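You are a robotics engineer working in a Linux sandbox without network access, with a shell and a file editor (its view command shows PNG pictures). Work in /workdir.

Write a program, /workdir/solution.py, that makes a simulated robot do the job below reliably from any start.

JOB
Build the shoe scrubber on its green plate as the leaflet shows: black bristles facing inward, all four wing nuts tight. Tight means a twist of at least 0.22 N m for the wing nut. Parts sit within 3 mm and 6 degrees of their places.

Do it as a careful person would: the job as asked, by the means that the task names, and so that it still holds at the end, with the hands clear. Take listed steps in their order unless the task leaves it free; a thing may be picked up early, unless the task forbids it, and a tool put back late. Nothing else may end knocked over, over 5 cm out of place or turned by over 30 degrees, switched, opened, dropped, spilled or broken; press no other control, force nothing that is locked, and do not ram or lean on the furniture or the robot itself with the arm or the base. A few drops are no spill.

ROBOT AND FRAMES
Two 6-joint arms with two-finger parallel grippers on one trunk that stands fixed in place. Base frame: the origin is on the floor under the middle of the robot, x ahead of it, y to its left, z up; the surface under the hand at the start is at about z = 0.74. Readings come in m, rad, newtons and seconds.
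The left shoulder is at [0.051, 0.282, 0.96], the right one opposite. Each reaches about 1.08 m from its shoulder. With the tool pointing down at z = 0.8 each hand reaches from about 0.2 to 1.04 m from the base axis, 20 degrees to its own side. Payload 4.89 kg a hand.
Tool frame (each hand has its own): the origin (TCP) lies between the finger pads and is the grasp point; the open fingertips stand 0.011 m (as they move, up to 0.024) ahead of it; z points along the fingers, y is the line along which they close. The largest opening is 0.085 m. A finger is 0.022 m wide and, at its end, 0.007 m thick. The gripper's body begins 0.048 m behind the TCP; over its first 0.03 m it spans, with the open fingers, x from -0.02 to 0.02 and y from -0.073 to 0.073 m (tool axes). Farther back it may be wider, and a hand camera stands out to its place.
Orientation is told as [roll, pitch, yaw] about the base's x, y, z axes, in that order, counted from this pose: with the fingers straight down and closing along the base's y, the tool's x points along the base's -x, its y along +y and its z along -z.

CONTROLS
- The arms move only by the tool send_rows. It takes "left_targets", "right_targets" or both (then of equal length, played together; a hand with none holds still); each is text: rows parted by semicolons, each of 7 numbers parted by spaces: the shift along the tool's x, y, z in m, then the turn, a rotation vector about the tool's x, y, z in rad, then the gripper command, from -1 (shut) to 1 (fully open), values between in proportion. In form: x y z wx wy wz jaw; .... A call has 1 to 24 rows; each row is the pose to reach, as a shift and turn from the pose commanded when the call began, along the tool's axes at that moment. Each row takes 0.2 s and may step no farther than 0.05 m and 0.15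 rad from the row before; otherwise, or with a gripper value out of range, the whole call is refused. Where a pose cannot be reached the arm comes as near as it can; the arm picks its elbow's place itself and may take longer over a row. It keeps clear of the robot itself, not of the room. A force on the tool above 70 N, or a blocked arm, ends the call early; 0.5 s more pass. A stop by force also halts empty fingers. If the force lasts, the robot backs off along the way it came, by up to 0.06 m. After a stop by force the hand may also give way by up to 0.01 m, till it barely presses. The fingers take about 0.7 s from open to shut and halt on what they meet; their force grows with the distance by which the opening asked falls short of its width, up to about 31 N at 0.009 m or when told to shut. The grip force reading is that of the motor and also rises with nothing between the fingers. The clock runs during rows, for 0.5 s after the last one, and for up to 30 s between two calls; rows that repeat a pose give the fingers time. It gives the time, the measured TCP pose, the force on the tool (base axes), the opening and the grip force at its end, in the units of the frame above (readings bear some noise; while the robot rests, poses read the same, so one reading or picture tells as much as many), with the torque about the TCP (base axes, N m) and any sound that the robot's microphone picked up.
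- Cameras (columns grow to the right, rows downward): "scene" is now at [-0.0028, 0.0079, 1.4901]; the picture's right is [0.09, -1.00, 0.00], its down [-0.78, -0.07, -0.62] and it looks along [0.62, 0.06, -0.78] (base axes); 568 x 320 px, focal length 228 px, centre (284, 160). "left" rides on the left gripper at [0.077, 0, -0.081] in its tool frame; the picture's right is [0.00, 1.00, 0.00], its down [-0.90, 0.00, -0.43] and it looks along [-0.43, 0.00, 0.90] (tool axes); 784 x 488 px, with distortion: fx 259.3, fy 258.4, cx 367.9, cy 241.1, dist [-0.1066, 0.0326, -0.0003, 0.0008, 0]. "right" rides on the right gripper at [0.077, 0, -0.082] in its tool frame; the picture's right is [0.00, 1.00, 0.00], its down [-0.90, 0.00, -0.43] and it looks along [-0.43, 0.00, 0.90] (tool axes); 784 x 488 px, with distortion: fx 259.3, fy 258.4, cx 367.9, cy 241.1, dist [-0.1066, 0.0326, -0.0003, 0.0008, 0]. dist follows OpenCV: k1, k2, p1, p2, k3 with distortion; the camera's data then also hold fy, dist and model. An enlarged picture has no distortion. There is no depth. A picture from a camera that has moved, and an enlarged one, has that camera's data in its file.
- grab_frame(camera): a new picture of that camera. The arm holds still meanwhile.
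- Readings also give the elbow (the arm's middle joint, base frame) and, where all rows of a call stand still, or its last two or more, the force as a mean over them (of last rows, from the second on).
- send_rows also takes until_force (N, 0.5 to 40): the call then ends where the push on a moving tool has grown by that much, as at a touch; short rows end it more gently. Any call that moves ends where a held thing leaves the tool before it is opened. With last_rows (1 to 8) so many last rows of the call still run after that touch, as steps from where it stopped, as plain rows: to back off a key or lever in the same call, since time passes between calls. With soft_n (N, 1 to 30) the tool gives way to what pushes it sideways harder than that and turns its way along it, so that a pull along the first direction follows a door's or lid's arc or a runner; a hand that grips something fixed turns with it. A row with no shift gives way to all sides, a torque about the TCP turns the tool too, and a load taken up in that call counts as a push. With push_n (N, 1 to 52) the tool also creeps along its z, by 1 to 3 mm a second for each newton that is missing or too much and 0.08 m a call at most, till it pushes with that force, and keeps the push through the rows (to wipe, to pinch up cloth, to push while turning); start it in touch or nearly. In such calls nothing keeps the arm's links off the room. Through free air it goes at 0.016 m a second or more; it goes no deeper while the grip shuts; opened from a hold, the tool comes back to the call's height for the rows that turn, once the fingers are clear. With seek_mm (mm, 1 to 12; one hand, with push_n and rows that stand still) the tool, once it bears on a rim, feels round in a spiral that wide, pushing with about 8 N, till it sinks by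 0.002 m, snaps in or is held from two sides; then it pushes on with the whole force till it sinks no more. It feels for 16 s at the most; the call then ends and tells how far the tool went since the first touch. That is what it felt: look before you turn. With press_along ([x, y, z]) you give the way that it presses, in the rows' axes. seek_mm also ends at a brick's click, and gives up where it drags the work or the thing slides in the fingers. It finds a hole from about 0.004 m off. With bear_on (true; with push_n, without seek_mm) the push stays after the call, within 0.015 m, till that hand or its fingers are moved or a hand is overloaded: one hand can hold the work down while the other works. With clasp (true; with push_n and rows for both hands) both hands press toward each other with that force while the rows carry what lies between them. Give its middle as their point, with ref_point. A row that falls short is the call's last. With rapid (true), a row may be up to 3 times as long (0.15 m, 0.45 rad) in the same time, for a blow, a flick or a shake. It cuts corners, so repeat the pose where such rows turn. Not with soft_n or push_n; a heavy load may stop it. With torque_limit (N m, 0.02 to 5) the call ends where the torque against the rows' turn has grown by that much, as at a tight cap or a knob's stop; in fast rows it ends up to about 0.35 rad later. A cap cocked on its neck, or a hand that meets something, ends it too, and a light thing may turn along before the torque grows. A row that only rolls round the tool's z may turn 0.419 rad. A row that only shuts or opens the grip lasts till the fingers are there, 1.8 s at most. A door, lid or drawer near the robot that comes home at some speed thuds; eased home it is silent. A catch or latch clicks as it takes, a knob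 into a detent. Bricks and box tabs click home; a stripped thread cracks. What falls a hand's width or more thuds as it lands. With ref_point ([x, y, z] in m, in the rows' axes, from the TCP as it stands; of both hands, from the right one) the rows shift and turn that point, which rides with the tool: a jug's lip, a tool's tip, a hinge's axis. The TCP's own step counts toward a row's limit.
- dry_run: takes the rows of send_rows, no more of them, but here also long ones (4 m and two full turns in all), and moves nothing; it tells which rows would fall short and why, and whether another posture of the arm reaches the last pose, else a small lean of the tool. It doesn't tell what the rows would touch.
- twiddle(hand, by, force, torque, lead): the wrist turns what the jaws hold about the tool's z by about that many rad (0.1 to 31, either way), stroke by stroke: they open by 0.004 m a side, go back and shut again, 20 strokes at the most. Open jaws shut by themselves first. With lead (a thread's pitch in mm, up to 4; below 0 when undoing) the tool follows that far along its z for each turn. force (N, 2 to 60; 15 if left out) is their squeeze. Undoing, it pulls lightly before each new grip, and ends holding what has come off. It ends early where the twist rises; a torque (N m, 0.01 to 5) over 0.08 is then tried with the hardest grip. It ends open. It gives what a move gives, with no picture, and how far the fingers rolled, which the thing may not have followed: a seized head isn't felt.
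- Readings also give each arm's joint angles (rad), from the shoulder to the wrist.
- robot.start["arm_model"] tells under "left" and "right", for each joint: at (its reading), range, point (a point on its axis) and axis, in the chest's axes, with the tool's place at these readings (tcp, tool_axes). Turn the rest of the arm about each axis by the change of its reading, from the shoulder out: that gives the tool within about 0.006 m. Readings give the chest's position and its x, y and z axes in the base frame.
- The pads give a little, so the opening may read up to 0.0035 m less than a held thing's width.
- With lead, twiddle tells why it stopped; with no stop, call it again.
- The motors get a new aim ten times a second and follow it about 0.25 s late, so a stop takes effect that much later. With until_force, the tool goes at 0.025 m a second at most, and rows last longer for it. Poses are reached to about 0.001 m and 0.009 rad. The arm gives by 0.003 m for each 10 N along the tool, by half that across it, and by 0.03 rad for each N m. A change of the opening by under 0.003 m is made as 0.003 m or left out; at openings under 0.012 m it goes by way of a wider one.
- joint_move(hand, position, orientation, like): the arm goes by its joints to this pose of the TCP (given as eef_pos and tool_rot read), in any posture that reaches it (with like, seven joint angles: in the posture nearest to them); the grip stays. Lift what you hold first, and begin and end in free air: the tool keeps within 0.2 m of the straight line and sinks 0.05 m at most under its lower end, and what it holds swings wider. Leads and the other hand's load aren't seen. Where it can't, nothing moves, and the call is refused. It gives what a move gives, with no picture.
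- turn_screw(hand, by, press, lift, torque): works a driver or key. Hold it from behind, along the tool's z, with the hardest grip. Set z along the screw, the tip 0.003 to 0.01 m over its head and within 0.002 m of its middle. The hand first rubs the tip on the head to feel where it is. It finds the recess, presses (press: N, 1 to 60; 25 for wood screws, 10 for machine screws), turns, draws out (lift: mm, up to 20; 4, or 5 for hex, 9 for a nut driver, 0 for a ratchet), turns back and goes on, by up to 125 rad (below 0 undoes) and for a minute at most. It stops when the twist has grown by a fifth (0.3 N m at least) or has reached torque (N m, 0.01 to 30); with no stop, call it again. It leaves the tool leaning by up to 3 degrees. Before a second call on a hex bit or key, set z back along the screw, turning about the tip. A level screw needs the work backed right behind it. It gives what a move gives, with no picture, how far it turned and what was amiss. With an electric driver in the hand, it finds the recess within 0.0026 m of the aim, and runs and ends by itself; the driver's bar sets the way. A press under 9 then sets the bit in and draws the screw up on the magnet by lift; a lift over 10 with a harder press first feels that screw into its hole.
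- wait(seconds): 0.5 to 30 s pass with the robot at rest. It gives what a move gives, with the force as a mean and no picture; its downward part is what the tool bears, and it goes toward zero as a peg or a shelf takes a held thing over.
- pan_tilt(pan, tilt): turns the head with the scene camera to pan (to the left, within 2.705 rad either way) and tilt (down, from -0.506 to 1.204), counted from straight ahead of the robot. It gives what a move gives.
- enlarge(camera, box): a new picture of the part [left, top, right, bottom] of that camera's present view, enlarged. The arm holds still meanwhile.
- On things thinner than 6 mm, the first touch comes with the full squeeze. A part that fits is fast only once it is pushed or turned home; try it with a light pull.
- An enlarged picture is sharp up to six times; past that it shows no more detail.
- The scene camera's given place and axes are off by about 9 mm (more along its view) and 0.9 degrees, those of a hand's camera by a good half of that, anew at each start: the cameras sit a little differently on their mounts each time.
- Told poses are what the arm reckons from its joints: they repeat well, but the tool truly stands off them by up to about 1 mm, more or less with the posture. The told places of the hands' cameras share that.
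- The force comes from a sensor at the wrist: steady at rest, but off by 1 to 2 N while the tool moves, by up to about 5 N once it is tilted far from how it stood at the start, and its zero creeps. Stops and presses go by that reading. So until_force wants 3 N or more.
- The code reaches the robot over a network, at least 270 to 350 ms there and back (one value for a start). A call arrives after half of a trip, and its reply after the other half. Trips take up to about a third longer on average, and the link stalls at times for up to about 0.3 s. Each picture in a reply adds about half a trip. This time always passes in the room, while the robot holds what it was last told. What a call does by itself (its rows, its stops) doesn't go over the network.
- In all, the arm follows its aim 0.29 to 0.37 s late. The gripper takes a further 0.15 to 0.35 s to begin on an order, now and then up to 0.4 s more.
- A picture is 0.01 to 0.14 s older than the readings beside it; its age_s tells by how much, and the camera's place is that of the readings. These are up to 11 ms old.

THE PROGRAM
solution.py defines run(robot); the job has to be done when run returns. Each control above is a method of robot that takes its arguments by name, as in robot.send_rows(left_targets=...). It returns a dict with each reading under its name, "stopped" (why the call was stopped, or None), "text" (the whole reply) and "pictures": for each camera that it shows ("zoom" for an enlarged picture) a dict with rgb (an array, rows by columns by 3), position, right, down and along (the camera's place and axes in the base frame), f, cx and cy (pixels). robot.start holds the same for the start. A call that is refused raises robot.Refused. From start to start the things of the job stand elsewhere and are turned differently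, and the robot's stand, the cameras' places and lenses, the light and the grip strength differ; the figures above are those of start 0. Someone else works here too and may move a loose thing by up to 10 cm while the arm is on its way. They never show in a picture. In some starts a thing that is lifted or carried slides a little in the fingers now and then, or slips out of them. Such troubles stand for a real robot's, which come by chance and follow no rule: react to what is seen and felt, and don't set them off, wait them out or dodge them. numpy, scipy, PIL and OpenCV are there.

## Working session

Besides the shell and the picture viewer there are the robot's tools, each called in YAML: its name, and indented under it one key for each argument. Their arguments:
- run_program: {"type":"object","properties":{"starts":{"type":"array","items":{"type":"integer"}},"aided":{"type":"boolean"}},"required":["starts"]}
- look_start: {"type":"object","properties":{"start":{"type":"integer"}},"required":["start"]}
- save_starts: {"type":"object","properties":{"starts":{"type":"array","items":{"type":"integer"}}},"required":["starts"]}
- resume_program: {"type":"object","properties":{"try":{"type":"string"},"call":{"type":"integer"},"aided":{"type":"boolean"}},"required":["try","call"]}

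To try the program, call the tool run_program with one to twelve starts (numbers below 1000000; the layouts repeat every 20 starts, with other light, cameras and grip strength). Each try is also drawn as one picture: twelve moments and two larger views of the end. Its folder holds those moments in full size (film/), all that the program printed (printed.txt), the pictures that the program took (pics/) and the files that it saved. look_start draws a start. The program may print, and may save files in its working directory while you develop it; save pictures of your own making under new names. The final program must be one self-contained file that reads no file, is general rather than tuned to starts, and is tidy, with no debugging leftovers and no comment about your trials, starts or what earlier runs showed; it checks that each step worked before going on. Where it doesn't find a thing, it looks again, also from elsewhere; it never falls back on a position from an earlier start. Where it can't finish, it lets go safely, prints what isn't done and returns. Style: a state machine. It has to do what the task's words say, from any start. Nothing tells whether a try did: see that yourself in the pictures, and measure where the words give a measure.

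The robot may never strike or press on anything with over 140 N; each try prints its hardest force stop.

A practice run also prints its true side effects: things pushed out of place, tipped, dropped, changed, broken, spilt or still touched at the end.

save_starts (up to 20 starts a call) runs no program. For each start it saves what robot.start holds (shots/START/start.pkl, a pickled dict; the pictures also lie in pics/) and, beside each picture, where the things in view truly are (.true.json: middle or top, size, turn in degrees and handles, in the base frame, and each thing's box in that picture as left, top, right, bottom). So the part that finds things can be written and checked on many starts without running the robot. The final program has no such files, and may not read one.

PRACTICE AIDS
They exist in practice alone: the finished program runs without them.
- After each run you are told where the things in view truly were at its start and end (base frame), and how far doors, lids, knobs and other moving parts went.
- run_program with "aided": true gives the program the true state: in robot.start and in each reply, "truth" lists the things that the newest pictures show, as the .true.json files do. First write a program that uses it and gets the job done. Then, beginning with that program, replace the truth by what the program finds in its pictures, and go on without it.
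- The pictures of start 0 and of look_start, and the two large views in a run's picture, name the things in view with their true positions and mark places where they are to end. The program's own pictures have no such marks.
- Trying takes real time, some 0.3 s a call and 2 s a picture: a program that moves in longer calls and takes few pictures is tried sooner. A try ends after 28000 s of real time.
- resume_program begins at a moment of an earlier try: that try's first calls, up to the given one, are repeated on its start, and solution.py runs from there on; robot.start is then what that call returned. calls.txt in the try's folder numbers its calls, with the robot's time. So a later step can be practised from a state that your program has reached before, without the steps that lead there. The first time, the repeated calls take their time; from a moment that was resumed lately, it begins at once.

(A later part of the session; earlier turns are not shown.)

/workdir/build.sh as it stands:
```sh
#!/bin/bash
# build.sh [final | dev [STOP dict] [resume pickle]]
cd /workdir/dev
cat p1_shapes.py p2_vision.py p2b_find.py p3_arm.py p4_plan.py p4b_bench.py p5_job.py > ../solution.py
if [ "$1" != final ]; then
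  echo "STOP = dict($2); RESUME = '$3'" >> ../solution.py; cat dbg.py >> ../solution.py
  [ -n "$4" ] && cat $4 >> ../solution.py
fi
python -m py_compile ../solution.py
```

```bash
cd /workdir; cat dev/dbg.py; ./build.sh dev "recover=8"; tail -3 solution.py
```

```text
# ======================================================================= development only
import pickle, time, traceback, os
LOG = open('log.txt', 'w', buffering=1)
def log(*a): print(*a, file=LOG)
def r(v, k=1000, n=1): return np.round(np.asarray(v) * k, n).tolist()
class Spy:
    def __init__(s, robot): s.r, s.n, s.truth, s.start, s.Refused, s.clock, s.pics = robot, 0, [], robot.start, robot.Refused, 0, 0
    def __getattr__(s, name):
        def call(**k):
            s.n += 1
            out = getattr(s.r, name)(**k)
            s.truth = out.get('truth') or s.truth; s.clock = out.get('clock', s.clock)
            if name == 'send_rows':
                h = 'left' if 'left_targets' in k else 'right'
                opts = {a: b for a, b in k.items() if 'targets' not in a}
                if set(opts) - {'until_force'} or (out['stopped'] and 'as much as was asked' not in out['stopped']):
                    log('    #%d' % s.n, h[0], opts, 'pos', r(out[h + '_eef_pos']), 'F', out[h + '_ft_force'], 'T', out[h + '_torque'], 'w', r(out[h + '_width']), (out['stopped'] or '')[11:70])
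                snd = [l for l in out['text'].split('\n') if 'sound' in l.lower() or 'heard' in l.lower()]
                if snd: log('    #%d' % s.n, snd)
            return out
        return call
NAMES = {'red brush': 'red bottom brush', 'side brush': 'black side brush', 'sleeve': 'spacer sleeve', 'plate': 'green scrubber plate'}
def vs(kind, pose):
    c = apply(pose, SHAPES[kind].middle)
    T = [t for t in SPY.truth if t['name'] == NAMES.get(kind, kind)]
    out = 'at %s tilt %.0f' % (r(c, 1000, 0), np.degrees(np.arccos(np.clip(pose[2, 2], -1, 1))))
    if T:
        t = min(T, key=lambda t: np.linalg.norm(c - t['centre']))
        out += ' err %s true tilt %d' % (r(c - t['centre']), t['tilt'])
    return out
def wrap(owner, name, after):
    get = (lambda: owner[name]) if isinstance(owner, dict) else (lambda: getattr(owner, name))
    f = get()
    def g(*a, **k):
        out = f(*a, **k); after(out, *a, **k); return out
    g.__name__ = f.__name__
    owner.__setitem__(name, g) if isinstance(owner, dict) else setattr(owner, name, g)
def overlay(tag, shot, items):
    im = cv2.resize(np.uint8(shot.rgb), None, fx=1, fy=1)
    for shape, pose in items:
        p, n, w, _ = outline(shape, pose, shot)
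        for q, nn in zip(shot.project(p), n):
            t = np.array([nn[1], -nn[0]]) * 1.5
            cv2.line(im, tuple(np.int32((q - t) * 16)), tuple(np.int32((q + t) * 16)), (0, 255, 0), 1, cv2.LINE_AA, 4)
    cv2.imwrite('o_%04d_%s.jpg' % (SPY.n, tag), im[..., ::-1])
LAST = {}
wrap(Arm, 'shoot', lambda out, arm, *a, **k: LAST.update(shot=out, shots=(LAST.get('shots', []) + [out])[-8:]))
wrap(globals(), 'calibrate', lambda out, cam, shots, plate, *a: log('  calibrate', len(shots), 'fix', r(twist(cam.fix)), r(twist(out[0])), 'misfit', r(out[1], 1000, 2)))
wrap(globals(), 'find_seam', lambda out, shot, tool: log('  seam', r((out - shot.project(apply(tool, SEAM)))[0] * shot.pixel_size(apply(tool, SEAM)), 1000, 2)))
def _ex(out, thing, shots, known):
    log('  examine', thing.kind, 'q %.2f' % out[1], 'moved', r(gap(thing.pose, out[0])[0]), vs(thing.kind, out[0]))
    if shots: overlay('examine', shots[-1], [(thing.shape, out[0])])
wrap(globals(), 'examine', _ex)
def _se(out, kind, pose, shots, screens, doubt=None):
    if doubt is not None and (kind != 'wing nut' or out[1] > 0.6):
        log('  settle', kind, 'q %.2f' % out[1], 'moved', r((out[0] - pose)[:3, 3]), vs(kind, out[0]))
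        if shots: overlay('settle', shots[-1], [(SHAPES[kind], out[0])])
wrap(globals(), 'settle', _se)
def _fit(out, shape, pose, shots, doubt, axes=None, screens=(), reaches=None):
    LAST['share'] = out[1]; LAST['best'] = max(LAST.get('best', 0), out[1])
    if shape is SHAPES['plate']:
        log('  plate share %.2f' % out[1], 'moved', r(twist(out[0] @ inverse(pose))[5:]), r((out[0] - pose)[:3, 3]), vs('plate', out[0]))
        if len(shots) == 1: overlay('plate', shots[0], [(shape, out[0])])
wrap(globals(), 'fit', _fit)
wrap(Arm, 'shoot', lambda *a, **k: LAST.update(best=0))
def _mh(out, job, arm, *a):
    log('  held', out, 'share %.2f' % LAST['best'], 'off', r(twist(arm.in_hand @ arm.grip.pose @ shift(arm.grip.point)) - np.r_[arm.grip.point, 0, 0, 0]), 'w', r(arm.width), vs(arm.held.kind, arm.pose @ arm.in_hand))
    overlay('held', LAST['shot'], [(arm.held.shape, arm.pose @ arm.in_hand)])
wrap(Job, 'measure_held', _mh)
def _bp(out, job, thing):
    log('  plan', thing.kind, r(thing.middle, 1000, 0), 'price %.1f' % out[0], *([out[1].name, 'spare' * (out[2] not in GRIPS[thing.kind]), 'tool z', r((out[3] @ out[2].pose)[:3, 2], 1, 2), 'lean', out[4]] if len(out) > 1 else []))
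wrap(Job, 'best_pick', _bp)
def _sv(out, job):
    log('  room', {k: r(v) for k, v in vars(job.bench.room).items()})
    for t in job.bench.things: log('   ', t.kind, vs(t.kind, t.pose))
wrap(Job, 'survey', _sv)
_feel = Arm.feel
def feel(arm, *goals, **k):
    a = r(twist(inverse(goals[-1]) @ arm.pose)); out = _feel(arm, *goals, **k); log('  feel from', a, 'to', r(twist(inverse(goals[-1]) @ arm.pose)), out, r(arm.force, 1)); return out
Arm.feel = feel
wrap(Arm, 'set_jaws', lambda out, arm, o: log('  jaws', r(o), r(arm.width)))
SHARED = list(SHAPES.values()) + [g for d in (GRIPS, SPARE_GRIPS) for v in d.values() for g in v]
INDEX = {id(o): k for k, o in enumerate(SHARED)}
class Out(pickle.Pickler):
    def persistent_id(s, o):
        if o is SPY: return 'robot'
        if isinstance(o, type) and globals().get(o.__name__) is o: return o.__name__
        if isinstance(o, Terrain): return 'none'
        return INDEX.get(id(o))
class In(pickle.Unpickler):
    def persistent_load(s, k): return SPY if k == 'robot' else None if k == 'none' else globals()[k] if isinstance(k, str) else SHARED[k]
def entered(name):
    f = getattr(Job, name)
    def g(job):
        log('%s #%d t=%.0f cpu=%.0f' % (name, SPY.n, SPY.clock, time.process_time()))
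        if name in SAVE:
            for a in job.arms: a.reading = {k: v for k, v in a.reading.items() if k not in ('pictures', 'truth')}
            keep, job.overview = job.overview, job.overview if job.surveys == 0 else None
            for a in job.arms + [job]:
                c = a.head if a is job else a.camera
                c.lens = dict(c.lens, rgb=np.broadcast_to(np.uint8(0), c.lens['rgb'].shape[:2] + (0,)))
            Out(open('s_%04d_%s.pkl' % (SPY.n, name), 'wb')).dump(job); job.overview = keep
        if name in STOP:
            STOP[name] -= 1
            if STOP[name] < 0: raise SystemExit
        try: return f(job)
        except (Trouble, SPY.Refused) as t: log('  TROUBLE', t); raise
    g.__name__ = name; setattr(Job, name, g)
SAVE = ('survey', 'choose', 'tighten', 'hand_over', 'insert', 'recover')
for _n in 'locate calibrate survey choose inspect pick carry set_down hand_over insert tighten verify recover finish'.split(): entered(_n)
def run(robot):
    global SPY
    SPY = Spy(robot)
    try:
        if RESUME:
            job = In(open(RESUME, 'rb')).load(); SPY.n = int(os.path.basename(RESUME).split('_')[1])
            if job.bench: job.bench.mapped = None, None
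            first = getattr(job, RESUME.split('_', 3)[-1][:-4])
            def locate(): del job.locate; return first
            job.locate = locate
        else: job = Job(SPY)
        job.run()
    except SystemExit: pass
    except Exception: log(traceback.format_exc()); print(traceback.format_exc()[-600:])
        job.run()
    except SystemExit: pass
    except Exception: log(traceback.format_exc()); print(traceback.format_exc()[-600:])
```

run_program:
  starts: [8,11,13,14,15,16,17,18,19,20,21,23]
  aided: true

```text
start 8: the program ran to its end; ended at 2190 s after 907 calls; force stops 0; side effects: none; picture: runs/019_start8/film.png
truly, at the start (base frame, m): green scrubber plate middle [0.658, 0.005, 0.789], turned -84.0 degrees; red bottom brush middle [0.722, 0.182, 0.769], turned -90.0 degrees; red bottom brush middle [0.722, 0.246, 0.769], turned -90.0 degrees; red bottom brush middle [0.743, 0.337, 0.769], turned -89.0 degrees; scraper bar middle [0.72, 0.38, 0.766], turned 0.0 degrees; black side brush middle [0.722, -0.18, 0.764], turned -90.0 degrees; scraper bar middle [0.711, -0.389, 0.766], turned 33.0 degrees; black side brush middle [0.722, -0.27, 0.764], turned -90.0 degrees; spacer sleeve middle [0.534, 0.241, 0.749], turned 86.0 degrees; spacer sleeve middle [0.53, 0.31, 0.749], turned -87.0 degrees; spacer sleeve middle [0.44, 0.356, 0.755], turned -113.0 degrees; spacer sleeve middle [0.389, 0.203, 0.755], turned 20.0 degrees; wing nut middle [0.529, -0.206, 0.748], turned 2.0 degrees; wing nut middle [0.5, -0.254, 0.748], turned -121.0 degrees; wing nut middle [0.517, -0.428, 0.748], turned -17.0 degrees; wing nut middle [0.581, -0.391, 0.757], turned 172.0 degrees
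truly, at the end (base frame, m): green scrubber plate middle [0.658, 0.005, 0.789], turned -84.0 degrees; red bottom brush middle [0.652, 0.054, 0.77], turned -84.0 degrees; red bottom brush middle [0.658, 0.005, 0.77], turned -84.0 degrees; red bottom brush middle [0.663, -0.045, 0.77], turned -84.0 degrees; scraper bar middle [0.576, -0.004, 0.775], turned -84.0 degrees; black side brush middle [0.667, -0.074, 0.807], turned 96.0 degrees; scraper bar middle [0.741, 0.014, 0.775], turned 96.0 degrees; black side brush middle [0.65, 0.085, 0.807], turned -84.0 degrees; spacer sleeve middle [0.586, -0.096, 0.777], turned 58.0 degrees; spacer sleeve middle [0.751, -0.079, 0.777], turned -78.0 degrees; spacer sleeve middle [0.731, 0.106, 0.777], turned -136.0 degrees; spacer sleeve middle [0.565, 0.089, 0.777], turned 9.0 degrees; wing nut middle [0.529, -0.206, 0.748], turned 2.0 degrees; wing nut middle [0.585, -0.096, 0.833], turned -179.0 degrees; wing nut middle [0.566, 0.089, 0.833], turned 126.0 degrees; wing nut middle [0.579, -0.39, 0.757], turned 172.0 degrees
red brush built in
red brush built in
red brush built in
scraper bar built in
scraper bar built in
sleeve built in
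sleeve built in
sleeve built in
sleeve built in
side brush built in
insert: the side brush does not go home
side brush built in
wing nut built in
wing nut built in
choose: no wing nut is in reach
pick: the wing nut has moved
inspect: there is no room to grip the wing nut
choose: no wing nut is in reach
choose: no wing nut is in reach
choose: no wing nut is in reach
choose: no wing nut is in reach
choose: no wing nut is in reach

start 11: the program ran to its end; ended at 2311 s after 978 calls; force stops 0; side effects: none; picture: runs/019_start11/film.png
truly, at the start (base frame, m): green scrubber plate middle [0.757, -0.009, 0.789], turned -179.0 degrees; red bottom brush middle [0.801, 0.155, 0.769], turned -100.0 degrees; red bottom brush middle [0.772, 0.237, 0.769], turned -91.0 degrees; red bottom brush middle [0.773, 0.301, 0.769], turned -91.0 degrees; scraper bar middle [0.844, 0.392, 0.766], turned -162.0 degrees; black side brush middle [0.772, -0.18, 0.764], turned -90.0 degrees; scraper bar middle [0.8, -0.357, 0.766], turned 161.0 degrees; black side brush middle [0.772, -0.27, 0.764], turned -90.0 degrees; spacer sleeve middle [0.618, 0.37, 0.764], turned 179.0 degrees; spacer sleeve middle [0.505, 0.198, 0.755], turned -58.0 degrees; spacer sleeve middle [0.585, 0.221, 0.749], turned 93.0 degrees; spacer sleeve middle [0.496, 0.26, 0.755], turned 92.0 degrees; wing nut middle [0.562, -0.253, 0.748], turned -87.0 degrees; wing nut middle [0.62, -0.189, 0.757], turned 18.0 degrees; wing nut middle [0.606, -0.43, 0.748], turned -90.0 degrees; wing nut middle [0.572, -0.374, 0.748], turned 65.0 degrees
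truly, at the end (base frame, m): green scrubber plate middle [0.757, -0.009, 0.789], turned -179.0 degrees; red bottom brush middle [0.757, -0.008, 0.77], turned -179.0 degrees; red bottom brush middle [0.806, -0.008, 0.77], turned -179.0 degrees; red bottom brush middle [0.707, -0.01, 0.77], turned -179.0 degrees; scraper bar middle [0.756, 0.074, 0.775], turned -179.0 degrees; black side brush middle [0.677, -0.01, 0.807], turned 1.0 degrees; scraper bar middle [0.759, -0.092, 0.775], turned -179.0 degrees; black side brush middle [0.836, -0.007, 0.807], turned -179.0 degrees; spacer sleeve middle [0.662, 0.072, 0.777], turned 129.0 degrees; spacer sleeve middle [0.848, 0.076, 0.777], turned -56.0 degrees; spacer sleeve middle [0.852, -0.089, 0.777], turned 70.0 degrees; spacer sleeve middle [0.665, -0.094, 0.777], turned 63.0 degrees; wing nut middle [0.665, -0.094, 0.833], turned -7.0 degrees; wing nut middle [0.62, -0.189, 0.757], turned 18.0 degrees; wing nut middle [0.851, -0.09, 0.833], turned 79.0 degrees; wing nut middle [0.662, 0.072, 0.833], turned 140.0 degrees
red brush built in
red brush built in
red brush built in
scraper bar built in
scraper bar built in
sleeve built in
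sleeve built in
sleeve built in
sleeve built in
insert: the side brush does not go home
side brush built in
insert: stopped in row 4 (left hand): the held thing left the tool; the commanded pose is now the measured one
set_down: the side brush did not meet the table
verify: the side brush is not home
side brush built in
wing nut built in
wing nut built in
wing nut built in
choose: no wing nut is in reach
choose: no wing nut is in reach
choose: no wing nut is in reach
choose: no wing nut is in reach
choose: no wing nut is in reach

start 13: the program ran to its end; ended at 2013 s after 826 calls; force stops 0; side effects: none; picture: runs/019_start13/film.png
truly, at the start (base frame, m): green scrubber plate middle [0.702, 0.144, 0.789], turned -89.0 degrees; red bottom brush middle [0.756, 0.312, 0.769], turned -85.0 degrees; red bottom brush middle [0.722, 0.396, 0.769], turned -90.0 degrees; red bottom brush middle [0.722, 0.46, 0.769], turned -90.0 degrees; scraper bar middle [0.816, 0.544, 0.766], turned -9.0 degrees; black side brush middle [0.722, -0.03, 0.764], turned -90.0 degrees; scraper bar middle [0.645, -0.21, 0.766], turned 170.0 degrees; black side brush middle [0.722, -0.12, 0.764], turned -90.0 degrees; spacer sleeve middle [0.492, 0.496, 0.755], turned 176.0 degrees; spacer sleeve middle [0.456, 0.456, 0.755], turned -171.0 degrees; spacer sleeve middle [0.525, 0.41, 0.749], turned -76.0 degrees; spacer sleeve middle [0.58, 0.44, 0.764], turned 6.0 degrees; wing nut middle [0.486, 0.005, 0.748], turned -178.0 degrees; wing nut middle [0.521, -0.119, 0.748], turned -64.0 degrees; wing nut middle [0.578, -0.069, 0.757], turned 94.0 degrees; wing nut middle [0.575, -0.266, 0.748], turned 169.0 degrees
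truly, at the end (base frame, m): green scrubber plate middle [0.702, 0.144, 0.789], turned -89.0 degrees; red bottom brush middle [0.704, 0.094, 0.77], turned -89.0 degrees; red bottom brush middle [0.701, 0.195, 0.77], turned -89.0 degrees; red bottom brush middle [0.703, 0.145, 0.77], turned -89.0 degrees; scraper bar middle [0.619, 0.143, 0.775], turned -89.0 degrees; black side brush middle [0.7, 0.224, 0.807], turned -89.0 degrees; scraper bar middle [0.786, 0.146, 0.775], turned 91.0 degrees; black side brush middle [0.705, 0.064, 0.807], turned 91.0 degrees; spacer sleeve middle [0.784, 0.239, 0.777], turned 148.0 degrees; spacer sleeve middle [0.618, 0.235, 0.777], turned 160.0 degrees; spacer sleeve middle [0.787, 0.052, 0.777], turned -52.0 degrees; spacer sleeve middle [0.621, 0.049, 0.777], turned -66.0 degrees; wing nut middle [0.621, 0.05, 0.833], turned 123.0 degrees; wing nut middle [0.784, 0.239, 0.833], turned 80.0 degrees; wing nut middle [0.578, -0.069, 0.757], turned 94.0 degrees; wing nut middle [0.618, 0.236, 0.833], turned 153.0 degrees
locate: the table and the leaflet are not made out
red brush built in
red brush built in
red brush built in
scraper bar built in
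scraper bar built in
sleeve built in
sleeve built in
sleeve built in
sleeve built in
side brush built in
side brush built in
wing nut built in
wing nut built in
wing nut built in
choose: no wing nut is in reach
choose: no wing nut is in reach
choose: no wing nut is in reach
choose: no wing nut is in reach
choose: no wing nut is in reach
choose: no wing nut is in reach
choose: no wing nut is in reach
choose: no wing nut is in reach

start 14: the simulator could not run this start; take another

start 15: the program ran to its end; ended at 1823 s after 767 calls; force stops 0; side effects: none; picture: runs/019_start15/film.png
truly, at the start (base frame, m): green scrubber plate middle [0.661, 0.002, 0.789], turned -86.0 degrees; red bottom brush middle [0.724, 0.186, 0.769], turned -91.0 degrees; red bottom brush middle [0.725, 0.25, 0.769], turned -91.0 degrees; red bottom brush middle [0.726, 0.314, 0.769], turned -91.0 degrees; scraper bar middle [0.598, 0.417, 0.765], turned -155.0 degrees; black side brush middle [0.722, -0.18, 0.764], turned -90.0 degrees; scraper bar middle [0.72, -0.37, 0.766], turned 0.0 degrees; black side brush middle [0.741, -0.286, 0.764], turned 86.0 degrees; spacer sleeve middle [0.445, 0.213, 0.755], turned -69.0 degrees; spacer sleeve middle [0.598, 0.328, 0.764], turned 115.0 degrees; spacer sleeve middle [0.512, 0.209, 0.755], turned 129.0 degrees; spacer sleeve middle [0.543, 0.321, 0.755], turned 172.0 degrees; wing nut middle [0.505, -0.301, 0.748], turned 114.0 degrees; wing nut middle [0.487, -0.146, 0.748], turned -104.0 degrees; wing nut middle [0.546, -0.193, 0.748], turned 37.0 degrees; wing nut middle [0.571, -0.288, 0.757], turned -170.0 degrees
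truly, at the end (base frame, m): green scrubber plate middle [0.661, 0.002, 0.789], turned -86.0 degrees; red bottom brush middle [0.665, -0.048, 0.77], turned -86.0 degrees; red bottom brush middle [0.659, 0.051, 0.77], turned -86.0 degrees; red bottom brush middle [0.662, 0.002, 0.77], turned -86.0 degrees; scraper bar middle [0.744, 0.007, 0.775], turned 94.0 degrees; black side brush middle [0.655, 0.081, 0.807], turned -86.0 degrees; scraper bar middle [0.579, -0.004, 0.775], turned 94.0 degrees; black side brush middle [0.667, -0.077, 0.807], turned 94.0 degrees; spacer sleeve middle [0.751, -0.086, 0.777], turned -80.0 degrees; spacer sleeve middle [0.572, 0.089, 0.777], turned 75.0 degrees; spacer sleeve middle [0.738, 0.1, 0.777], turned 134.0 degrees; spacer sleeve middle [0.585, -0.097, 0.777], turned 131.0 degrees; wing nut middle [0.572, 0.089, 0.833], turned 121.0 degrees; wing nut middle [0.585, -0.096, 0.833], turned 175.0 degrees; wing nut middle [0.546, -0.193, 0.748], turned 37.0 degrees; wing nut middle [0.571, -0.288, 0.757], turned -170.0 degrees
red brush built in
red brush built in
red brush built in
scraper bar built in
scraper bar built in
sleeve built in
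sleeve built in
sleeve built in
sleeve built in
side brush built in
side brush built in
wing nut built in
verify: the wing nut is not home
wing nut built in
choose: no wing nut is in reach
choose: no wing nut is in reach
choose: no wing nut is in reach
choose: no wing nut is in reach
choose: no wing nut is in reach
choose: no wing nut is in reach
choose: no wing nut is in reach
choose: no wing nut is in reach

start 16: the program ran to its end; ended at 2225 s after 937 calls; force stops 0; side effects: none; picture: runs/019_start16/film.png
truly, at the start (base frame, m): green scrubber plate middle [0.602, 0.053, 0.789], turned -93.0 degrees; red bottom brush middle [0.628, 0.237, 0.769], turned -89.0 degrees; red bottom brush middle [0.626, 0.301, 0.769], turned -89.0 degrees; red bottom brush middle [0.624, 0.365, 0.769], turned -89.0 degrees; scraper bar middle [0.676, 0.446, 0.766], turned 8.0 degrees; black side brush middle [0.622, -0.13, 0.764], turned -90.0 degrees; scraper bar middle [0.62, -0.32, 0.766], turned 0.0 degrees; black side brush middle [0.697, -0.23, 0.764], turned -101.0 degrees; spacer sleeve middle [0.465, 0.4, 0.764], turned 152.0 degrees; spacer sleeve middle [0.281, 0.261, 0.755], turned 12.0 degrees; spacer sleeve middle [0.435, 0.336, 0.749], turned 100.0 degrees; spacer sleeve middle [0.41, 0.251, 0.755], turned 151.0 degrees; wing nut middle [0.386, -0.236, 0.748], turned -13.0 degrees; wing nut middle [0.388, -0.32, 0.748], turned 69.0 degrees; wing nut middle [0.431, -0.344, 0.748], turned -88.0 degrees; wing nut middle [0.47, -0.152, 0.757], turned -85.0 degrees
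truly, at the end (base frame, m): green scrubber plate middle [0.602, 0.053, 0.789], turned -93.0 degrees; red bottom brush middle [0.6, 0.003, 0.77], turned -92.0 degrees; red bottom brush middle [0.602, 0.053, 0.77], turned -93.0 degrees; red bottom brush middle [0.604, 0.103, 0.77], turned -93.0 degrees; scraper bar middle [0.519, 0.057, 0.775], turned -93.0 degrees; black side brush middle [0.598, -0.027, 0.807], turned 87.0 degrees; scraper bar middle [0.685, 0.05, 0.775], turned 87.0 degrees; black side brush middle [0.606, 0.133, 0.807], turned -93.0 degrees; spacer sleeve middle [0.69, 0.142, 0.777], turned 120.0 degrees; spacer sleeve middle [0.515, -0.036, 0.777], turned -20.0 degrees; spacer sleeve middle [0.68, -0.044, 0.777], turned 5.0 degrees; spacer sleeve middle [0.524, 0.15, 0.777], turned 137.0 degrees; wing nut middle [0.523, 0.15, 0.833], turned -133.0 degrees; wing nut middle [0.514, -0.035, 0.833], turned -132.0 degrees; wing nut middle [0.351, -0.015, 0.748], turned 89.0 degrees; wing nut middle [0.471, -0.154, 0.757], turned -85.0 degrees
red brush built in
red brush built in
red brush built in
scraper bar built in
scraper bar built in
sleeve built in
sleeve built in
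sleeve built in
sleeve built in
side brush built in
insert: the side brush does not go home
set_down: the side brush did not meet the table
side brush built in
wing nut built in
wing nut built in
set_down: stopped in row 6 (right hand): the held thing left the tool; the commanded pose is now the measured one
pick: the jaws did not shut on the wing nut as they should
inspect: there is no room to grip the wing nut
choose: no wing nut is in reach
choose: no wing nut is in reach
choose: no wing nut is in reach
choose: no wing nut is in reach

start 17: the program ran to its end; ended at 2018 s after 806 calls; force stops 0; side effects: none; picture: runs/019_start17/film.png
truly, at the start (base frame, m): green scrubber plate middle [0.622, 0.155, 0.789], turned -90.0 degrees; red bottom brush middle [0.672, 0.332, 0.769], turned -90.0 degrees; red bottom brush middle [0.672, 0.396, 0.769], turned -90.0 degrees; red bottom brush middle [0.701, 0.486, 0.769], turned 88.0 degrees; scraper bar middle [0.668, 0.549, 0.766], turned -175.0 degrees; black side brush middle [0.672, -0.03, 0.764], turned -90.0 degrees; scraper bar middle [0.753, -0.243, 0.766], turned 38.0 degrees; black side brush middle [0.672, -0.12, 0.764], turned -90.0 degrees; spacer sleeve middle [0.422, 0.494, 0.755], turned 61.0 degrees; spacer sleeve middle [0.404, 0.397, 0.755], turned -112.0 degrees; spacer sleeve middle [0.449, 0.403, 0.755], turned -104.0 degrees; spacer sleeve middle [0.451, 0.452, 0.755], turned 105.0 degrees; wing nut middle [0.484, -0.145, 0.748], turned 76.0 degrees; wing nut middle [0.469, -0.03, 0.748], turned 163.0 degrees; wing nut middle [0.536, -0.098, 0.757], turned -177.0 degrees; wing nut middle [0.442, -0.076, 0.748], turned 43.0 degrees
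truly, at the end (base frame, m): green scrubber plate middle [0.622, 0.155, 0.789], turned -90.0 degrees; red bottom brush middle [0.622, 0.206, 0.77], turned -90.0 degrees; red bottom brush middle [0.622, 0.106, 0.77], turned -90.0 degrees; red bottom brush middle [0.622, 0.156, 0.77], turned 90.0 degrees; scraper bar middle [0.705, 0.155, 0.775], turned 90.0 degrees; black side brush middle [0.621, 0.235, 0.807], turned -90.0 degrees; scraper bar middle [0.539, 0.155, 0.775], turned 90.0 degrees; black side brush middle [0.623, 0.076, 0.807], turned 90.0 degrees; spacer sleeve middle [0.539, 0.062, 0.777], turned -1.0 degrees; spacer sleeve middle [0.539, 0.248, 0.777], turned -125.0 degrees; spacer sleeve middle [0.705, 0.248, 0.777], turned -151.0 degrees; spacer sleeve middle [0.705, 0.062, 0.777], turned 95.0 degrees; wing nut middle [0.371, 0.106, 0.748], turned -90.0 degrees; wing nut middle [0.705, 0.248, 0.833], turned -27.0 degrees; wing nut middle [0.539, -0.098, 0.757], turned -177.0 degrees; wing nut middle [0.539, 0.248, 0.833], turned 77.0 degrees
red brush built in
red brush built in
pick: the red brush has moved
red brush built in
scraper bar built in
scraper bar built in
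sleeve built in
sleeve built in
sleeve built in
sleeve built in
side brush built in
side brush built in
set_down: the wing nut did not meet the table
wing nut built in
inspect: there is no room to grip the wing nut
inspect: there is no room to grip the wing nut
choose: no wing nut is in reach
choose: no wing nut is in reach
wing nut built in
choose: no wing nut is in reach
choose: no wing nut is in reach
choose: no wing nut is in reach

start 18: the program ran to its end; ended at 1773 s after 752 calls; force stops 0; side effects: none; picture: runs/019_start18/film.png
truly, at the start (base frame, m): green scrubber plate middle [0.607, -0.046, 0.789], turned 165.0 degrees; red bottom brush middle [0.622, 0.132, 0.769], turned -90.0 degrees; red bottom brush middle [0.622, 0.196, 0.769], turned -90.0 degrees; red bottom brush middle [0.622, 0.26, 0.769], turned -90.0 degrees; scraper bar middle [0.62, 0.33, 0.766], turned 0.0 degrees; black side brush middle [0.622, -0.23, 0.764], turned -90.0 degrees; scraper bar middle [0.62, -0.42, 0.766], turned 0.0 degrees; black side brush middle [0.665, -0.336, 0.764], turned 88.0 degrees; spacer sleeve middle [0.48, 0.323, 0.764], turned -90.0 degrees; spacer sleeve middle [0.402, 0.132, 0.755], turned 150.0 degrees; spacer sleeve middle [0.474, 0.157, 0.764], turned -178.0 degrees; spacer sleeve middle [0.406, 0.183, 0.755], turned 7.0 degrees; wing nut middle [0.467, -0.404, 0.757], turned -106.0 degrees; wing nut middle [0.421, -0.459, 0.748], turned -11.0 degrees; wing nut middle [0.48, -0.351, 0.76], turned 0.0 degrees; wing nut middle [0.44, -0.293, 0.748], turned -118.0 degrees
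truly, at the end (base frame, m): green scrubber plate middle [0.607, -0.046, 0.789], turned 165.0 degrees; red bottom brush middle [0.655, -0.058, 0.77], turned 165.0 degrees; red bottom brush middle [0.607, -0.046, 0.77], turned 166.0 degrees; red bottom brush middle [0.558, -0.034, 0.77], turned 165.0 degrees; scraper bar middle [0.628, 0.034, 0.775], turned -15.0 degrees; black side brush middle [0.53, -0.025, 0.807], turned -15.0 degrees; scraper bar middle [0.585, -0.126, 0.775], turned -14.0 degrees; black side brush middle [0.684, -0.065, 0.807], turned 165.0 degrees; spacer sleeve middle [0.677, -0.149, 0.777], turned -119.0 degrees; spacer sleeve middle [0.718, 0.011, 0.777], turned -178.0 degrees; spacer sleeve middle [0.538, 0.058, 0.777], turned 178.0 degrees; spacer sleeve middle [0.496, -0.103, 0.777], turned -22.0 degrees; wing nut middle [0.466, -0.407, 0.757], turned -106.0 degrees; wing nut middle [0.496, -0.103, 0.833], turned -12.0 degrees; wing nut middle [0.676, -0.15, 0.833], turned -8.0 degrees; wing nut middle [0.439, -0.293, 0.748], turned -118.0 degrees
calibrate: the views of the plate do not agree
red brush built in
red brush built in
red brush built in
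scraper bar built in
scraper bar built in
sleeve built in
sleeve built in
sleeve built in
sleeve built in
pick: the side brush has moved
side brush built in
side brush built in
wing nut built in
wing nut built in
choose: no wing nut is in reach
choose: no wing nut is in reach
choose: no wing nut is in reach
choose: no wing nut is in reach
choose: no wing nut is in reach
choose: no wing nut is in reach
choose: no wing nut is in reach

start 19: the simulator could not run this start; take another

start 20: the program ran to its end; ended at 2064 s after 877 calls; force stops 0; side effects: none; picture: runs/019_start20/film.png
truly, at the start (base frame, m): green scrubber plate middle [0.612, 0.112, 0.789], turned -92.0 degrees; red bottom brush middle [0.672, 0.282, 0.769], turned -90.0 degrees; red bottom brush middle [0.672, 0.346, 0.769], turned -90.0 degrees; red bottom brush middle [0.672, 0.41, 0.769], turned -90.0 degrees; scraper bar middle [0.708, 0.513, 0.765], turned 21.0 degrees; black side brush middle [0.672, -0.08, 0.764], turned -90.0 degrees; scraper bar middle [0.67, -0.27, 0.766], turned 0.0 degrees; black side brush middle [0.671, -0.188, 0.764], turned 75.0 degrees; spacer sleeve middle [0.359, 0.348, 0.755], turned -157.0 degrees; spacer sleeve middle [0.473, 0.358, 0.755], turned 9.0 degrees; spacer sleeve middle [0.466, 0.313, 0.755], turned -103.0 degrees; spacer sleeve middle [0.535, 0.394, 0.764], turned -105.0 degrees; wing nut middle [0.495, -0.203, 0.748], turned 13.0 degrees; wing nut middle [0.474, -0.14, 0.748], turned 91.0 degrees; wing nut middle [0.527, -0.327, 0.748], turned 149.0 degrees; wing nut middle [0.449, -0.258, 0.748], turned 109.0 degrees
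truly, at the end (base frame, m): green scrubber plate middle [0.612, 0.112, 0.789], turned -92.0 degrees; red bottom brush middle [0.614, 0.162, 0.77], turned -92.0 degrees; red bottom brush middle [0.613, 0.112, 0.77], turned -92.0 degrees; red bottom brush middle [0.611, 0.062, 0.77], turned -92.0 degrees; scraper bar middle [0.695, 0.109, 0.775], turned -92.0 degrees; black side brush middle [0.616, 0.191, 0.807], turned -92.0 degrees; scraper bar middle [0.53, 0.115, 0.775], turned 88.0 degrees; black side brush middle [0.609, 0.032, 0.807], turned 88.0 degrees; spacer sleeve middle [0.533, 0.207, 0.777], turned 172.0 degrees; spacer sleeve middle [0.526, 0.021, 0.777], turned -67.0 degrees; spacer sleeve middle [0.692, 0.015, 0.777], turned -122.0 degrees; spacer sleeve middle [0.698, 0.202, 0.777], turned 177.0 degrees; wing nut middle [0.495, -0.203, 0.748], turned 13.0 degrees; wing nut middle [0.698, 0.202, 0.833], turned 151.0 degrees; wing nut middle [0.526, 0.022, 0.833], turned -54.0 degrees; wing nut middle [0.533, 0.208, 0.833], turned -101.0 degrees
red brush built in
red brush built in
red brush built in
scraper bar built in
scraper bar built in
sleeve built in
sleeve built in
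sleeve built in
sleeve built in
side brush built in
side brush built in
wing nut built in
wing nut built in
wing nut built in
choose: no wing nut is in reach
choose: no wing nut is in reach
choose: no wing nut is in reach
choose: no wing nut is in reach
choose: no wing nut is in reach
choose: no wing nut is in reach
choose: no wing nut is in reach
choose: no wing nut is in reach
choose: no wing nut is in reach

start 21: the program ran to its end; ended at 2121 s after 862 calls; force stops 0; side effects: none; picture: runs/019_start21/film.png
truly, at the start (base frame, m): green scrubber plate middle [0.61, 0.006, 0.789], turned -91.0 degrees; red bottom brush middle [0.683, 0.193, 0.769], turned -85.0 degrees; red bottom brush middle [0.678, 0.257, 0.769], turned -85.0 degrees; red bottom brush middle [0.673, 0.32, 0.769], turned -85.0 degrees; scraper bar middle [0.665, 0.39, 0.766], turned 5.0 degrees; black side brush middle [0.672, -0.18, 0.764], turned -90.0 degrees; scraper bar middle [0.759, -0.431, 0.746], turned -179.0 degrees; black side brush middle [0.715, -0.28, 0.764], turned 107.0 degrees; spacer sleeve middle [0.523, 0.283, 0.764], turned 166.0 degrees; spacer sleeve middle [0.409, 0.184, 0.755], turned 164.0 degrees; spacer sleeve middle [0.409, 0.263, 0.755], turned -107.0 degrees; spacer sleeve middle [0.47, 0.313, 0.755], turned -5.0 degrees; wing nut middle [0.49, -0.205, 0.748], turned -33.0 degrees; wing nut middle [0.449, -0.29, 0.748], turned -168.0 degrees; wing nut middle [0.518, -0.425, 0.748], turned -146.0 degrees; wing nut middle [0.471, -0.364, 0.748], turned 108.0 degrees
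truly, at the end (base frame, m): green scrubber plate middle [0.609, 0.006, 0.789], turned -91.0 degrees; red bottom brush middle [0.609, -0.044, 0.77], turned -91.0 degrees; red bottom brush middle [0.609, 0.006, 0.77], turned -91.0 degrees; red bottom brush middle [0.611, 0.055, 0.77], turned -91.0 degrees; scraper bar middle [0.527, 0.008, 0.775], turned -91.0 degrees; black side brush middle [0.611, 0.086, 0.807], turned -91.0 degrees; scraper bar middle [0.693, 0.004, 0.775], turned -91.0 degrees; black side brush middle [0.608, -0.073, 0.807], turned 89.0 degrees; spacer sleeve middle [0.694, 0.097, 0.777], turned 150.0 degrees; spacer sleeve middle [0.529, 0.101, 0.777], turned 148.0 degrees; spacer sleeve middle [0.691, -0.089, 0.777], turned -144.0 degrees; spacer sleeve middle [0.524, -0.085, 0.777], turned -36.0 degrees; wing nut middle [0.49, -0.205, 0.748], turned -32.0 degrees; wing nut middle [0.69, -0.089, 0.833], turned 50.0 degrees; wing nut middle [0.694, 0.097, 0.833], turned -42.0 degrees; wing nut middle [0.528, 0.101, 0.833], turned 79.0 degrees
red brush built in
red brush built in
red brush built in
scraper bar built in
hand_over: the other hand does not see the scraper bar
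scraper bar built in
sleeve built in
sleeve built in
sleeve built in
sleeve built in
side brush built in
side brush built in
wing nut built in
wing nut built in
wing nut built in
choose: no wing nut is in reach
choose: no wing nut is in reach
choose: no wing nut is in reach
choose: no wing nut is in reach
choose: no wing nut is in reach
choose: no wing nut is in reach
choose: no wing nut is in reach
choose: no wing nut is in reach

start 23: the simulator could not run this start; take another
```

```bash
cd /workdir; ls runs | grep 019; for s in 20 13; do echo == $s; awk '/^inspect/{l=NR} {a[NR]=$0} END{}' runs/019_start$s/log.txt; grep -n "wing nut\|^tighten\|^set_down\|TROUBLE" runs/019_start$s/log.txt | cut -c1-170 | sed -n 1,75p | grep -v "settle\|examine" ; done
```

```text
019_start11
019_start13
019_start14
019_start15
019_start16
019_start17
019_start18
019_start19
019_start20
019_start21
019_start23
019_start8
== 20
27:    wing nut at [474.0, -140.0, 747.0] tilt 90 err [0.3, -0.2, -0.6] true tilt 90
28:    wing nut at [448.0, -258.0, 747.0] tilt 90 err [-0.6, 0.4, -1.4] true tilt 90
29:    wing nut at [526.0, -328.0, 748.0] tilt 90 err [-1.2, -0.9, -0.1] true tilt 90
30:    wing nut at [494.0, -202.0, 746.0] tilt 90 err [-0.5, 0.6, -1.7] true tilt 86
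360:  plan wing nut [474.0, -140.0, 747.0] price 30.6 right spare tool z [-0.71, -0.01, -0.71] lean 0
361:  plan wing nut [448.0, -258.0, 747.0] price 30.3 right spare tool z [-0.67, -0.23, -0.71] lean 0
362:  plan wing nut [526.0, -328.0, 748.0] price 31.6 right spare tool z [-0.37, -0.6, -0.71] lean 0
363:  plan wing nut [494.0, -202.0, 746.0] price inf
368:  plan wing nut [448.0, -259.0, 748.0] price 29.3 right spare tool z [-0.78, -0.26, -0.57] lean 0
378:set_down #406 t=922 cpu=122
383:  plan wing nut [363.0, 18.0, 751.0] price 3.9 left  tool z [0.0, 0.0, -1.0] lean 0
388:  plan wing nut [364.0, 21.0, 750.0] price 4.4 left  tool z [-0.0, -0.0, -1.0] lean 0
403:tighten #436 t=998 cpu=124
435:  plan wing nut [474.0, -140.0, 747.0] price 30.6 right spare tool z [-0.71, -0.01, -0.71] lean 0
436:  plan wing nut [526.0, -328.0, 748.0] price 31.6 right spare tool z [-0.37, -0.6, -0.71] lean 0
437:  plan wing nut [494.0, -202.0, 746.0] price inf
443:  plan wing nut [474.0, -142.0, 748.0] price 30.3 right spare tool z [-0.71, -0.0, -0.71] lean 0
453:set_down #510 t=1192 cpu=128
458:  plan wing nut [363.0, 18.0, 750.0] price 5.4 left  tool z [0.0, -0.0, -1.0] lean 0
463:  plan wing nut [363.0, 20.0, 750.0] price 5.4 left  tool z [-0.0, -0.0, -1.0] lean 0
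478:tighten #539 t=1270 cpu=131
509:  plan wing nut [526.0, -328.0, 748.0] price 31.6 right spare tool z [-0.37, -0.6, -0.71] lean 0
510:  plan wing nut [494.0, -202.0, 746.0] price inf
516:  plan wing nut [526.0, -329.0, 748.0] price 30.3 right spare tool z [-0.35, -0.56, -0.75] lean 0
526:set_down #615 t=1473 cpu=134
531:  plan wing nut [362.0, 18.0, 751.0] price 5.2 left  tool z [0.0, 0.0, -1.0] lean 0
536:  plan wing nut [362.0, 19.0, 750.0] price 5.5 left  tool z [0.0, -0.0, -1.0] lean 0
556:tighten #651 t=1558 cpu=138
587:  plan wing nut [494.0, -202.0, 746.0] price inf
588:  TROUBLE no wing nut is in reach
612:    wing nut at [526.0, 22.0, 833.0] tilt 0 err [0.3, -0.3, -0.3] true tilt 0
613:    wing nut at [699.0, 202.0, 833.0] tilt 0 err [0.8, -0.4, -0.3] true tilt 0
614:    wing nut at [533.0, 208.0, 833.0] tilt 0 err [-0.1, -0.5, -0.3] true tilt 0
615:    wing nut at [495.0, -202.0, 747.0] tilt 91 err [-0.4, 0.6, -0.6] true tilt 86
617:  plan wing nut [495.0, -202.0, 747.0] price inf
618:  TROUBLE no wing nut is in reach
641:    wing nut at [526.0, 21.0, 833.0] tilt 0 err [0.5, -0.9, -0.3] true tilt 0
642:    wing nut at [699.0, 201.0, 833.0] tilt 0 err [1.2, -1.1, -0.3] true tilt 0
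643:    wing nut at [533.0, 207.0, 833.0] tilt 0 err [0.3, -1.0, -0.3] true tilt 0
644:    wing nut at [494.0, -203.0, 745.0] tilt 89 err [-0.8, 0.4, -2.6] true tilt 86
646:  plan wing nut [494.0, -203.0, 745.0] price inf
647:  TROUBLE no wing nut is in reach
670:    wing nut at [527.0, 21.0, 833.0] tilt 0 err [0.8, -0.7, -0.3] true tilt 0
671:    wing nut at [699.0, 201.0, 833.0] tilt 0 err [1.4, -0.9, -0.3] true tilt 0
672:    wing nut at [534.0, 207.0, 833.0] tilt 0 err [0.6, -0.9, -0.3] true tilt 0
673:    wing nut at [495.0, -203.0, 747.0] tilt 91 err [-0.1, 0.4, -0.9] true tilt 86
675:  plan wing nut [495.0, -203.0, 747.0] price inf
676:  TROUBLE no wing nut is in reach
699:    wing nut at [527.0, 21.0, 833.0] tilt 0 err [1.2, -0.7, -0.3] true tilt 0
700:    wing nut at [700.0, 201.0, 833.0] tilt 0 err [1.7, -0.8, -0.3] true tilt 0
701:    wing nut at [534.0, 207.0, 833.0] tilt 0 err [0.8, -0.9, -0.3] true tilt 0
702:    wing nut at [494.0, -203.0, 747.0] tilt 90 err [-0.6, 0.4, -1.2] true tilt 86
704:  plan wing nut [494.0, -203.0, 747.0] price inf
705:  TROUBLE no wing nut is in reach
728:    wing nut at [527.0, 21.0, 833.0] tilt 0 err [1.2, -0.6, -0.3] true tilt 0
729:    wing nut at [700.0, 201.0, 833.0] tilt 0 err [2.0, -1.0, -0.3] true tilt 0
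730:    wing nut at [534.0, 207.0, 833.0] tilt 0 err [1.1, -0.8, -0.3] true tilt 0
731:    wing nut at [495.0, -203.0, 748.0] tilt 88 err [-0.4, 0.4, 0.2] true tilt 86
733:  plan wing nut [495.0, -203.0, 748.0] price inf
== 13
2:  TROUBLE the table and the leaflet are not made out
30:    wing nut at [486.0, 4.0, 747.0] tilt 90 err [0.3, -1.3, -1.4] true tilt 90
31:    wing nut at [520.0, -120.0, 747.0] tilt 94 err [-0.7, -0.8, -0.6] true tilt 90
32:    wing nut at [572.0, -267.0, 750.0] tilt 92 err [-2.8, -1.0, 1.9] true tilt 90
33:    wing nut at [577.0, -70.0, 757.0] tilt 85 err [-1.1, -0.5, -0.1] true tilt 90
261:set_down #274 t=650 cpu=107
346:  plan wing nut [486.0, 4.0, 747.0] price 30.4 left spare tool z [0.02, -0.71, -0.71] lean 0
347:  plan wing nut [520.0, -120.0, 747.0] price 32.4 left spare tool z [0.67, 0.35, -0.66] lean 0
348:  plan wing nut [572.0, -267.0, 750.0] price 32.6 right spare tool z [-0.21, -0.7, -0.69] lean 0
349:  plan wing nut [577.0, -70.0, 757.0] price inf
354:  plan wing nut [486.0, 4.0, 748.0] price 29.7 left spare tool z [0.02, -0.71, -0.71] lean 0
364:set_down #379 t=912 cpu=120
369:  plan wing nut [453.0, 100.0, 750.0] price 5.7 left  tool z [0.0, 0.0, -1.0] lean 0
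375:  plan wing nut [452.0, 100.0, 751.0] price 5.4 left  tool z [-0.0, -0.0, -1.0] lean 0
390:tighten #407 t=984 cpu=124
422:  plan wing nut [520.0, -120.0, 747.0] price 32.1 right spare tool z [0.56, 0.29, -0.78] lean 0
423:  plan wing nut [572.0, -267.0, 750.0] price 32.1 right spare tool z [-0.21, -0.7, -0.69] lean 0
424:  plan wing nut [577.0, -70.0, 757.0] price inf
429:  plan wing nut [520.0, -119.0, 748.0] price 30.3 right spare tool z [0.63, 0.32, -0.71] lean 0
439:set_down #481 t=1182 cpu=128
444:  plan wing nut [432.0, 41.0, 752.0] price 3.8 left  tool z [0.0, -0.0, -1.0] lean 0
449:  plan wing nut [431.0, 40.0, 751.0] price 4.0 left  tool z [-0.0, -0.0, -1.0] lean 0
464:tighten #510 t=1260 cpu=130
496:  plan wing nut [572.0, -267.0, 750.0] price 32.1 right spare tool z [-0.21, -0.7, -0.69] lean 0
497:  plan wing nut [577.0, -70.0, 757.0] price inf
503:  plan wing nut [574.0, -266.0, 748.0] price 33.1 right spare tool z [-0.14, -0.69, -0.71] lean 0
513:set_down #584 t=1454 cpu=134
518:  plan wing nut [433.0, 40.0, 751.0] price 5.0 left  tool z [-0.0, -0.0, -1.0] lean 0
523:  plan wing nut [434.0, 41.0, 751.0] price 5.1 left  tool z [-0.0, -0.0, -1.0] lean 0
543:tighten #620 t=1539 cpu=136
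574:  plan wing nut [577.0, -70.0, 757.0] price inf
575:  TROUBLE no wing nut is in reach
599:    wing nut at [621.0, 49.0, 833.0] tilt 0 err [-0.4, -0.7, -0.3] true tilt 0
600:    wing nut at [783.0, 238.0, 833.0] tilt 0 err [-0.8, -0.8, -0.3] true tilt 0
601:    wing nut at [617.0, 235.0, 833.0] tilt 0 err [-0.7, -0.8, -0.3] true tilt 0
602:    wing nut at [578.0, -69.0, 757.0] tilt 85 err [-0.5, 0.0, -0.2] true tilt 90
604:  plan wing nut [578.0, -69.0, 757.0] price inf
605:  TROUBLE no wing nut is in reach
628:    wing nut at [621.0, 49.0, 833.0] tilt 0 err [-0.2, -0.8, -0.3] true tilt 0
629:    wing nut at [784.0, 238.0, 833.0] tilt 0 err [-0.4, -1.0, -0.3] true tilt 0
630:    wing nut at [618.0, 235.0, 833.0] tilt 0 err [-0.4, -0.8, -0.3] true tilt 0
631:    wing nut at [577.0, -70.0, 756.0] tilt 87 err [-1.0, -1.3, -0.6] true tilt 90
633:  plan wing nut [577.0, -70.0, 756.0] price inf
634:  TROUBLE no wing nut is in reach
657:    wing nut at [622.0, 48.0, 833.0] tilt 0 err [0.6, -1.6, -0.3] true tilt 0
658:    wing nut at [783.0, 238.0, 833.0] tilt 0 err [-0.5, -0.9, -0.3] true tilt 0
659:    wing nut at [618.0, 234.0, 833.0] tilt 0 err [-0.5, -1.6, -0.3] true tilt 0
660:    wing nut at [578.0, -71.0, 757.0] tilt 86 err [-0.4, -1.6, -0.4] true tilt 90
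662:  plan wing nut [578.0, -71.0, 757.0] price inf
663:  TROUBLE no wing nut is in reach
686:    wing nut at [621.0, 49.0, 833.0] tilt 0 err [0.1, -1.0, -0.3] true tilt 0
687:    wing nut at [784.0, 238.0, 833.0] tilt 0 err [-0.2, -1.0, -0.3] true tilt 0
688:    wing nut at [618.0, 235.0, 833.0] tilt 0 err [-0.2, -1.0, -0.3] true tilt 0
689:    wing nut at [578.0, -71.0, 755.0] tilt 87 err [-0.4, -1.8, -2.5] true tilt 90
691:  plan wing nut [578.0, -71.0, 755.0] price inf
692:  TROUBLE no wing nut is in reach
715:    wing nut at [621.0, 49.0, 833.0] tilt 0 err [-0.2, -0.7, -0.3] true tilt 0
716:    wing nut at [783.0, 238.0, 833.0] tilt 0 err [-0.5, -0.7, -0.3] true tilt 0
```

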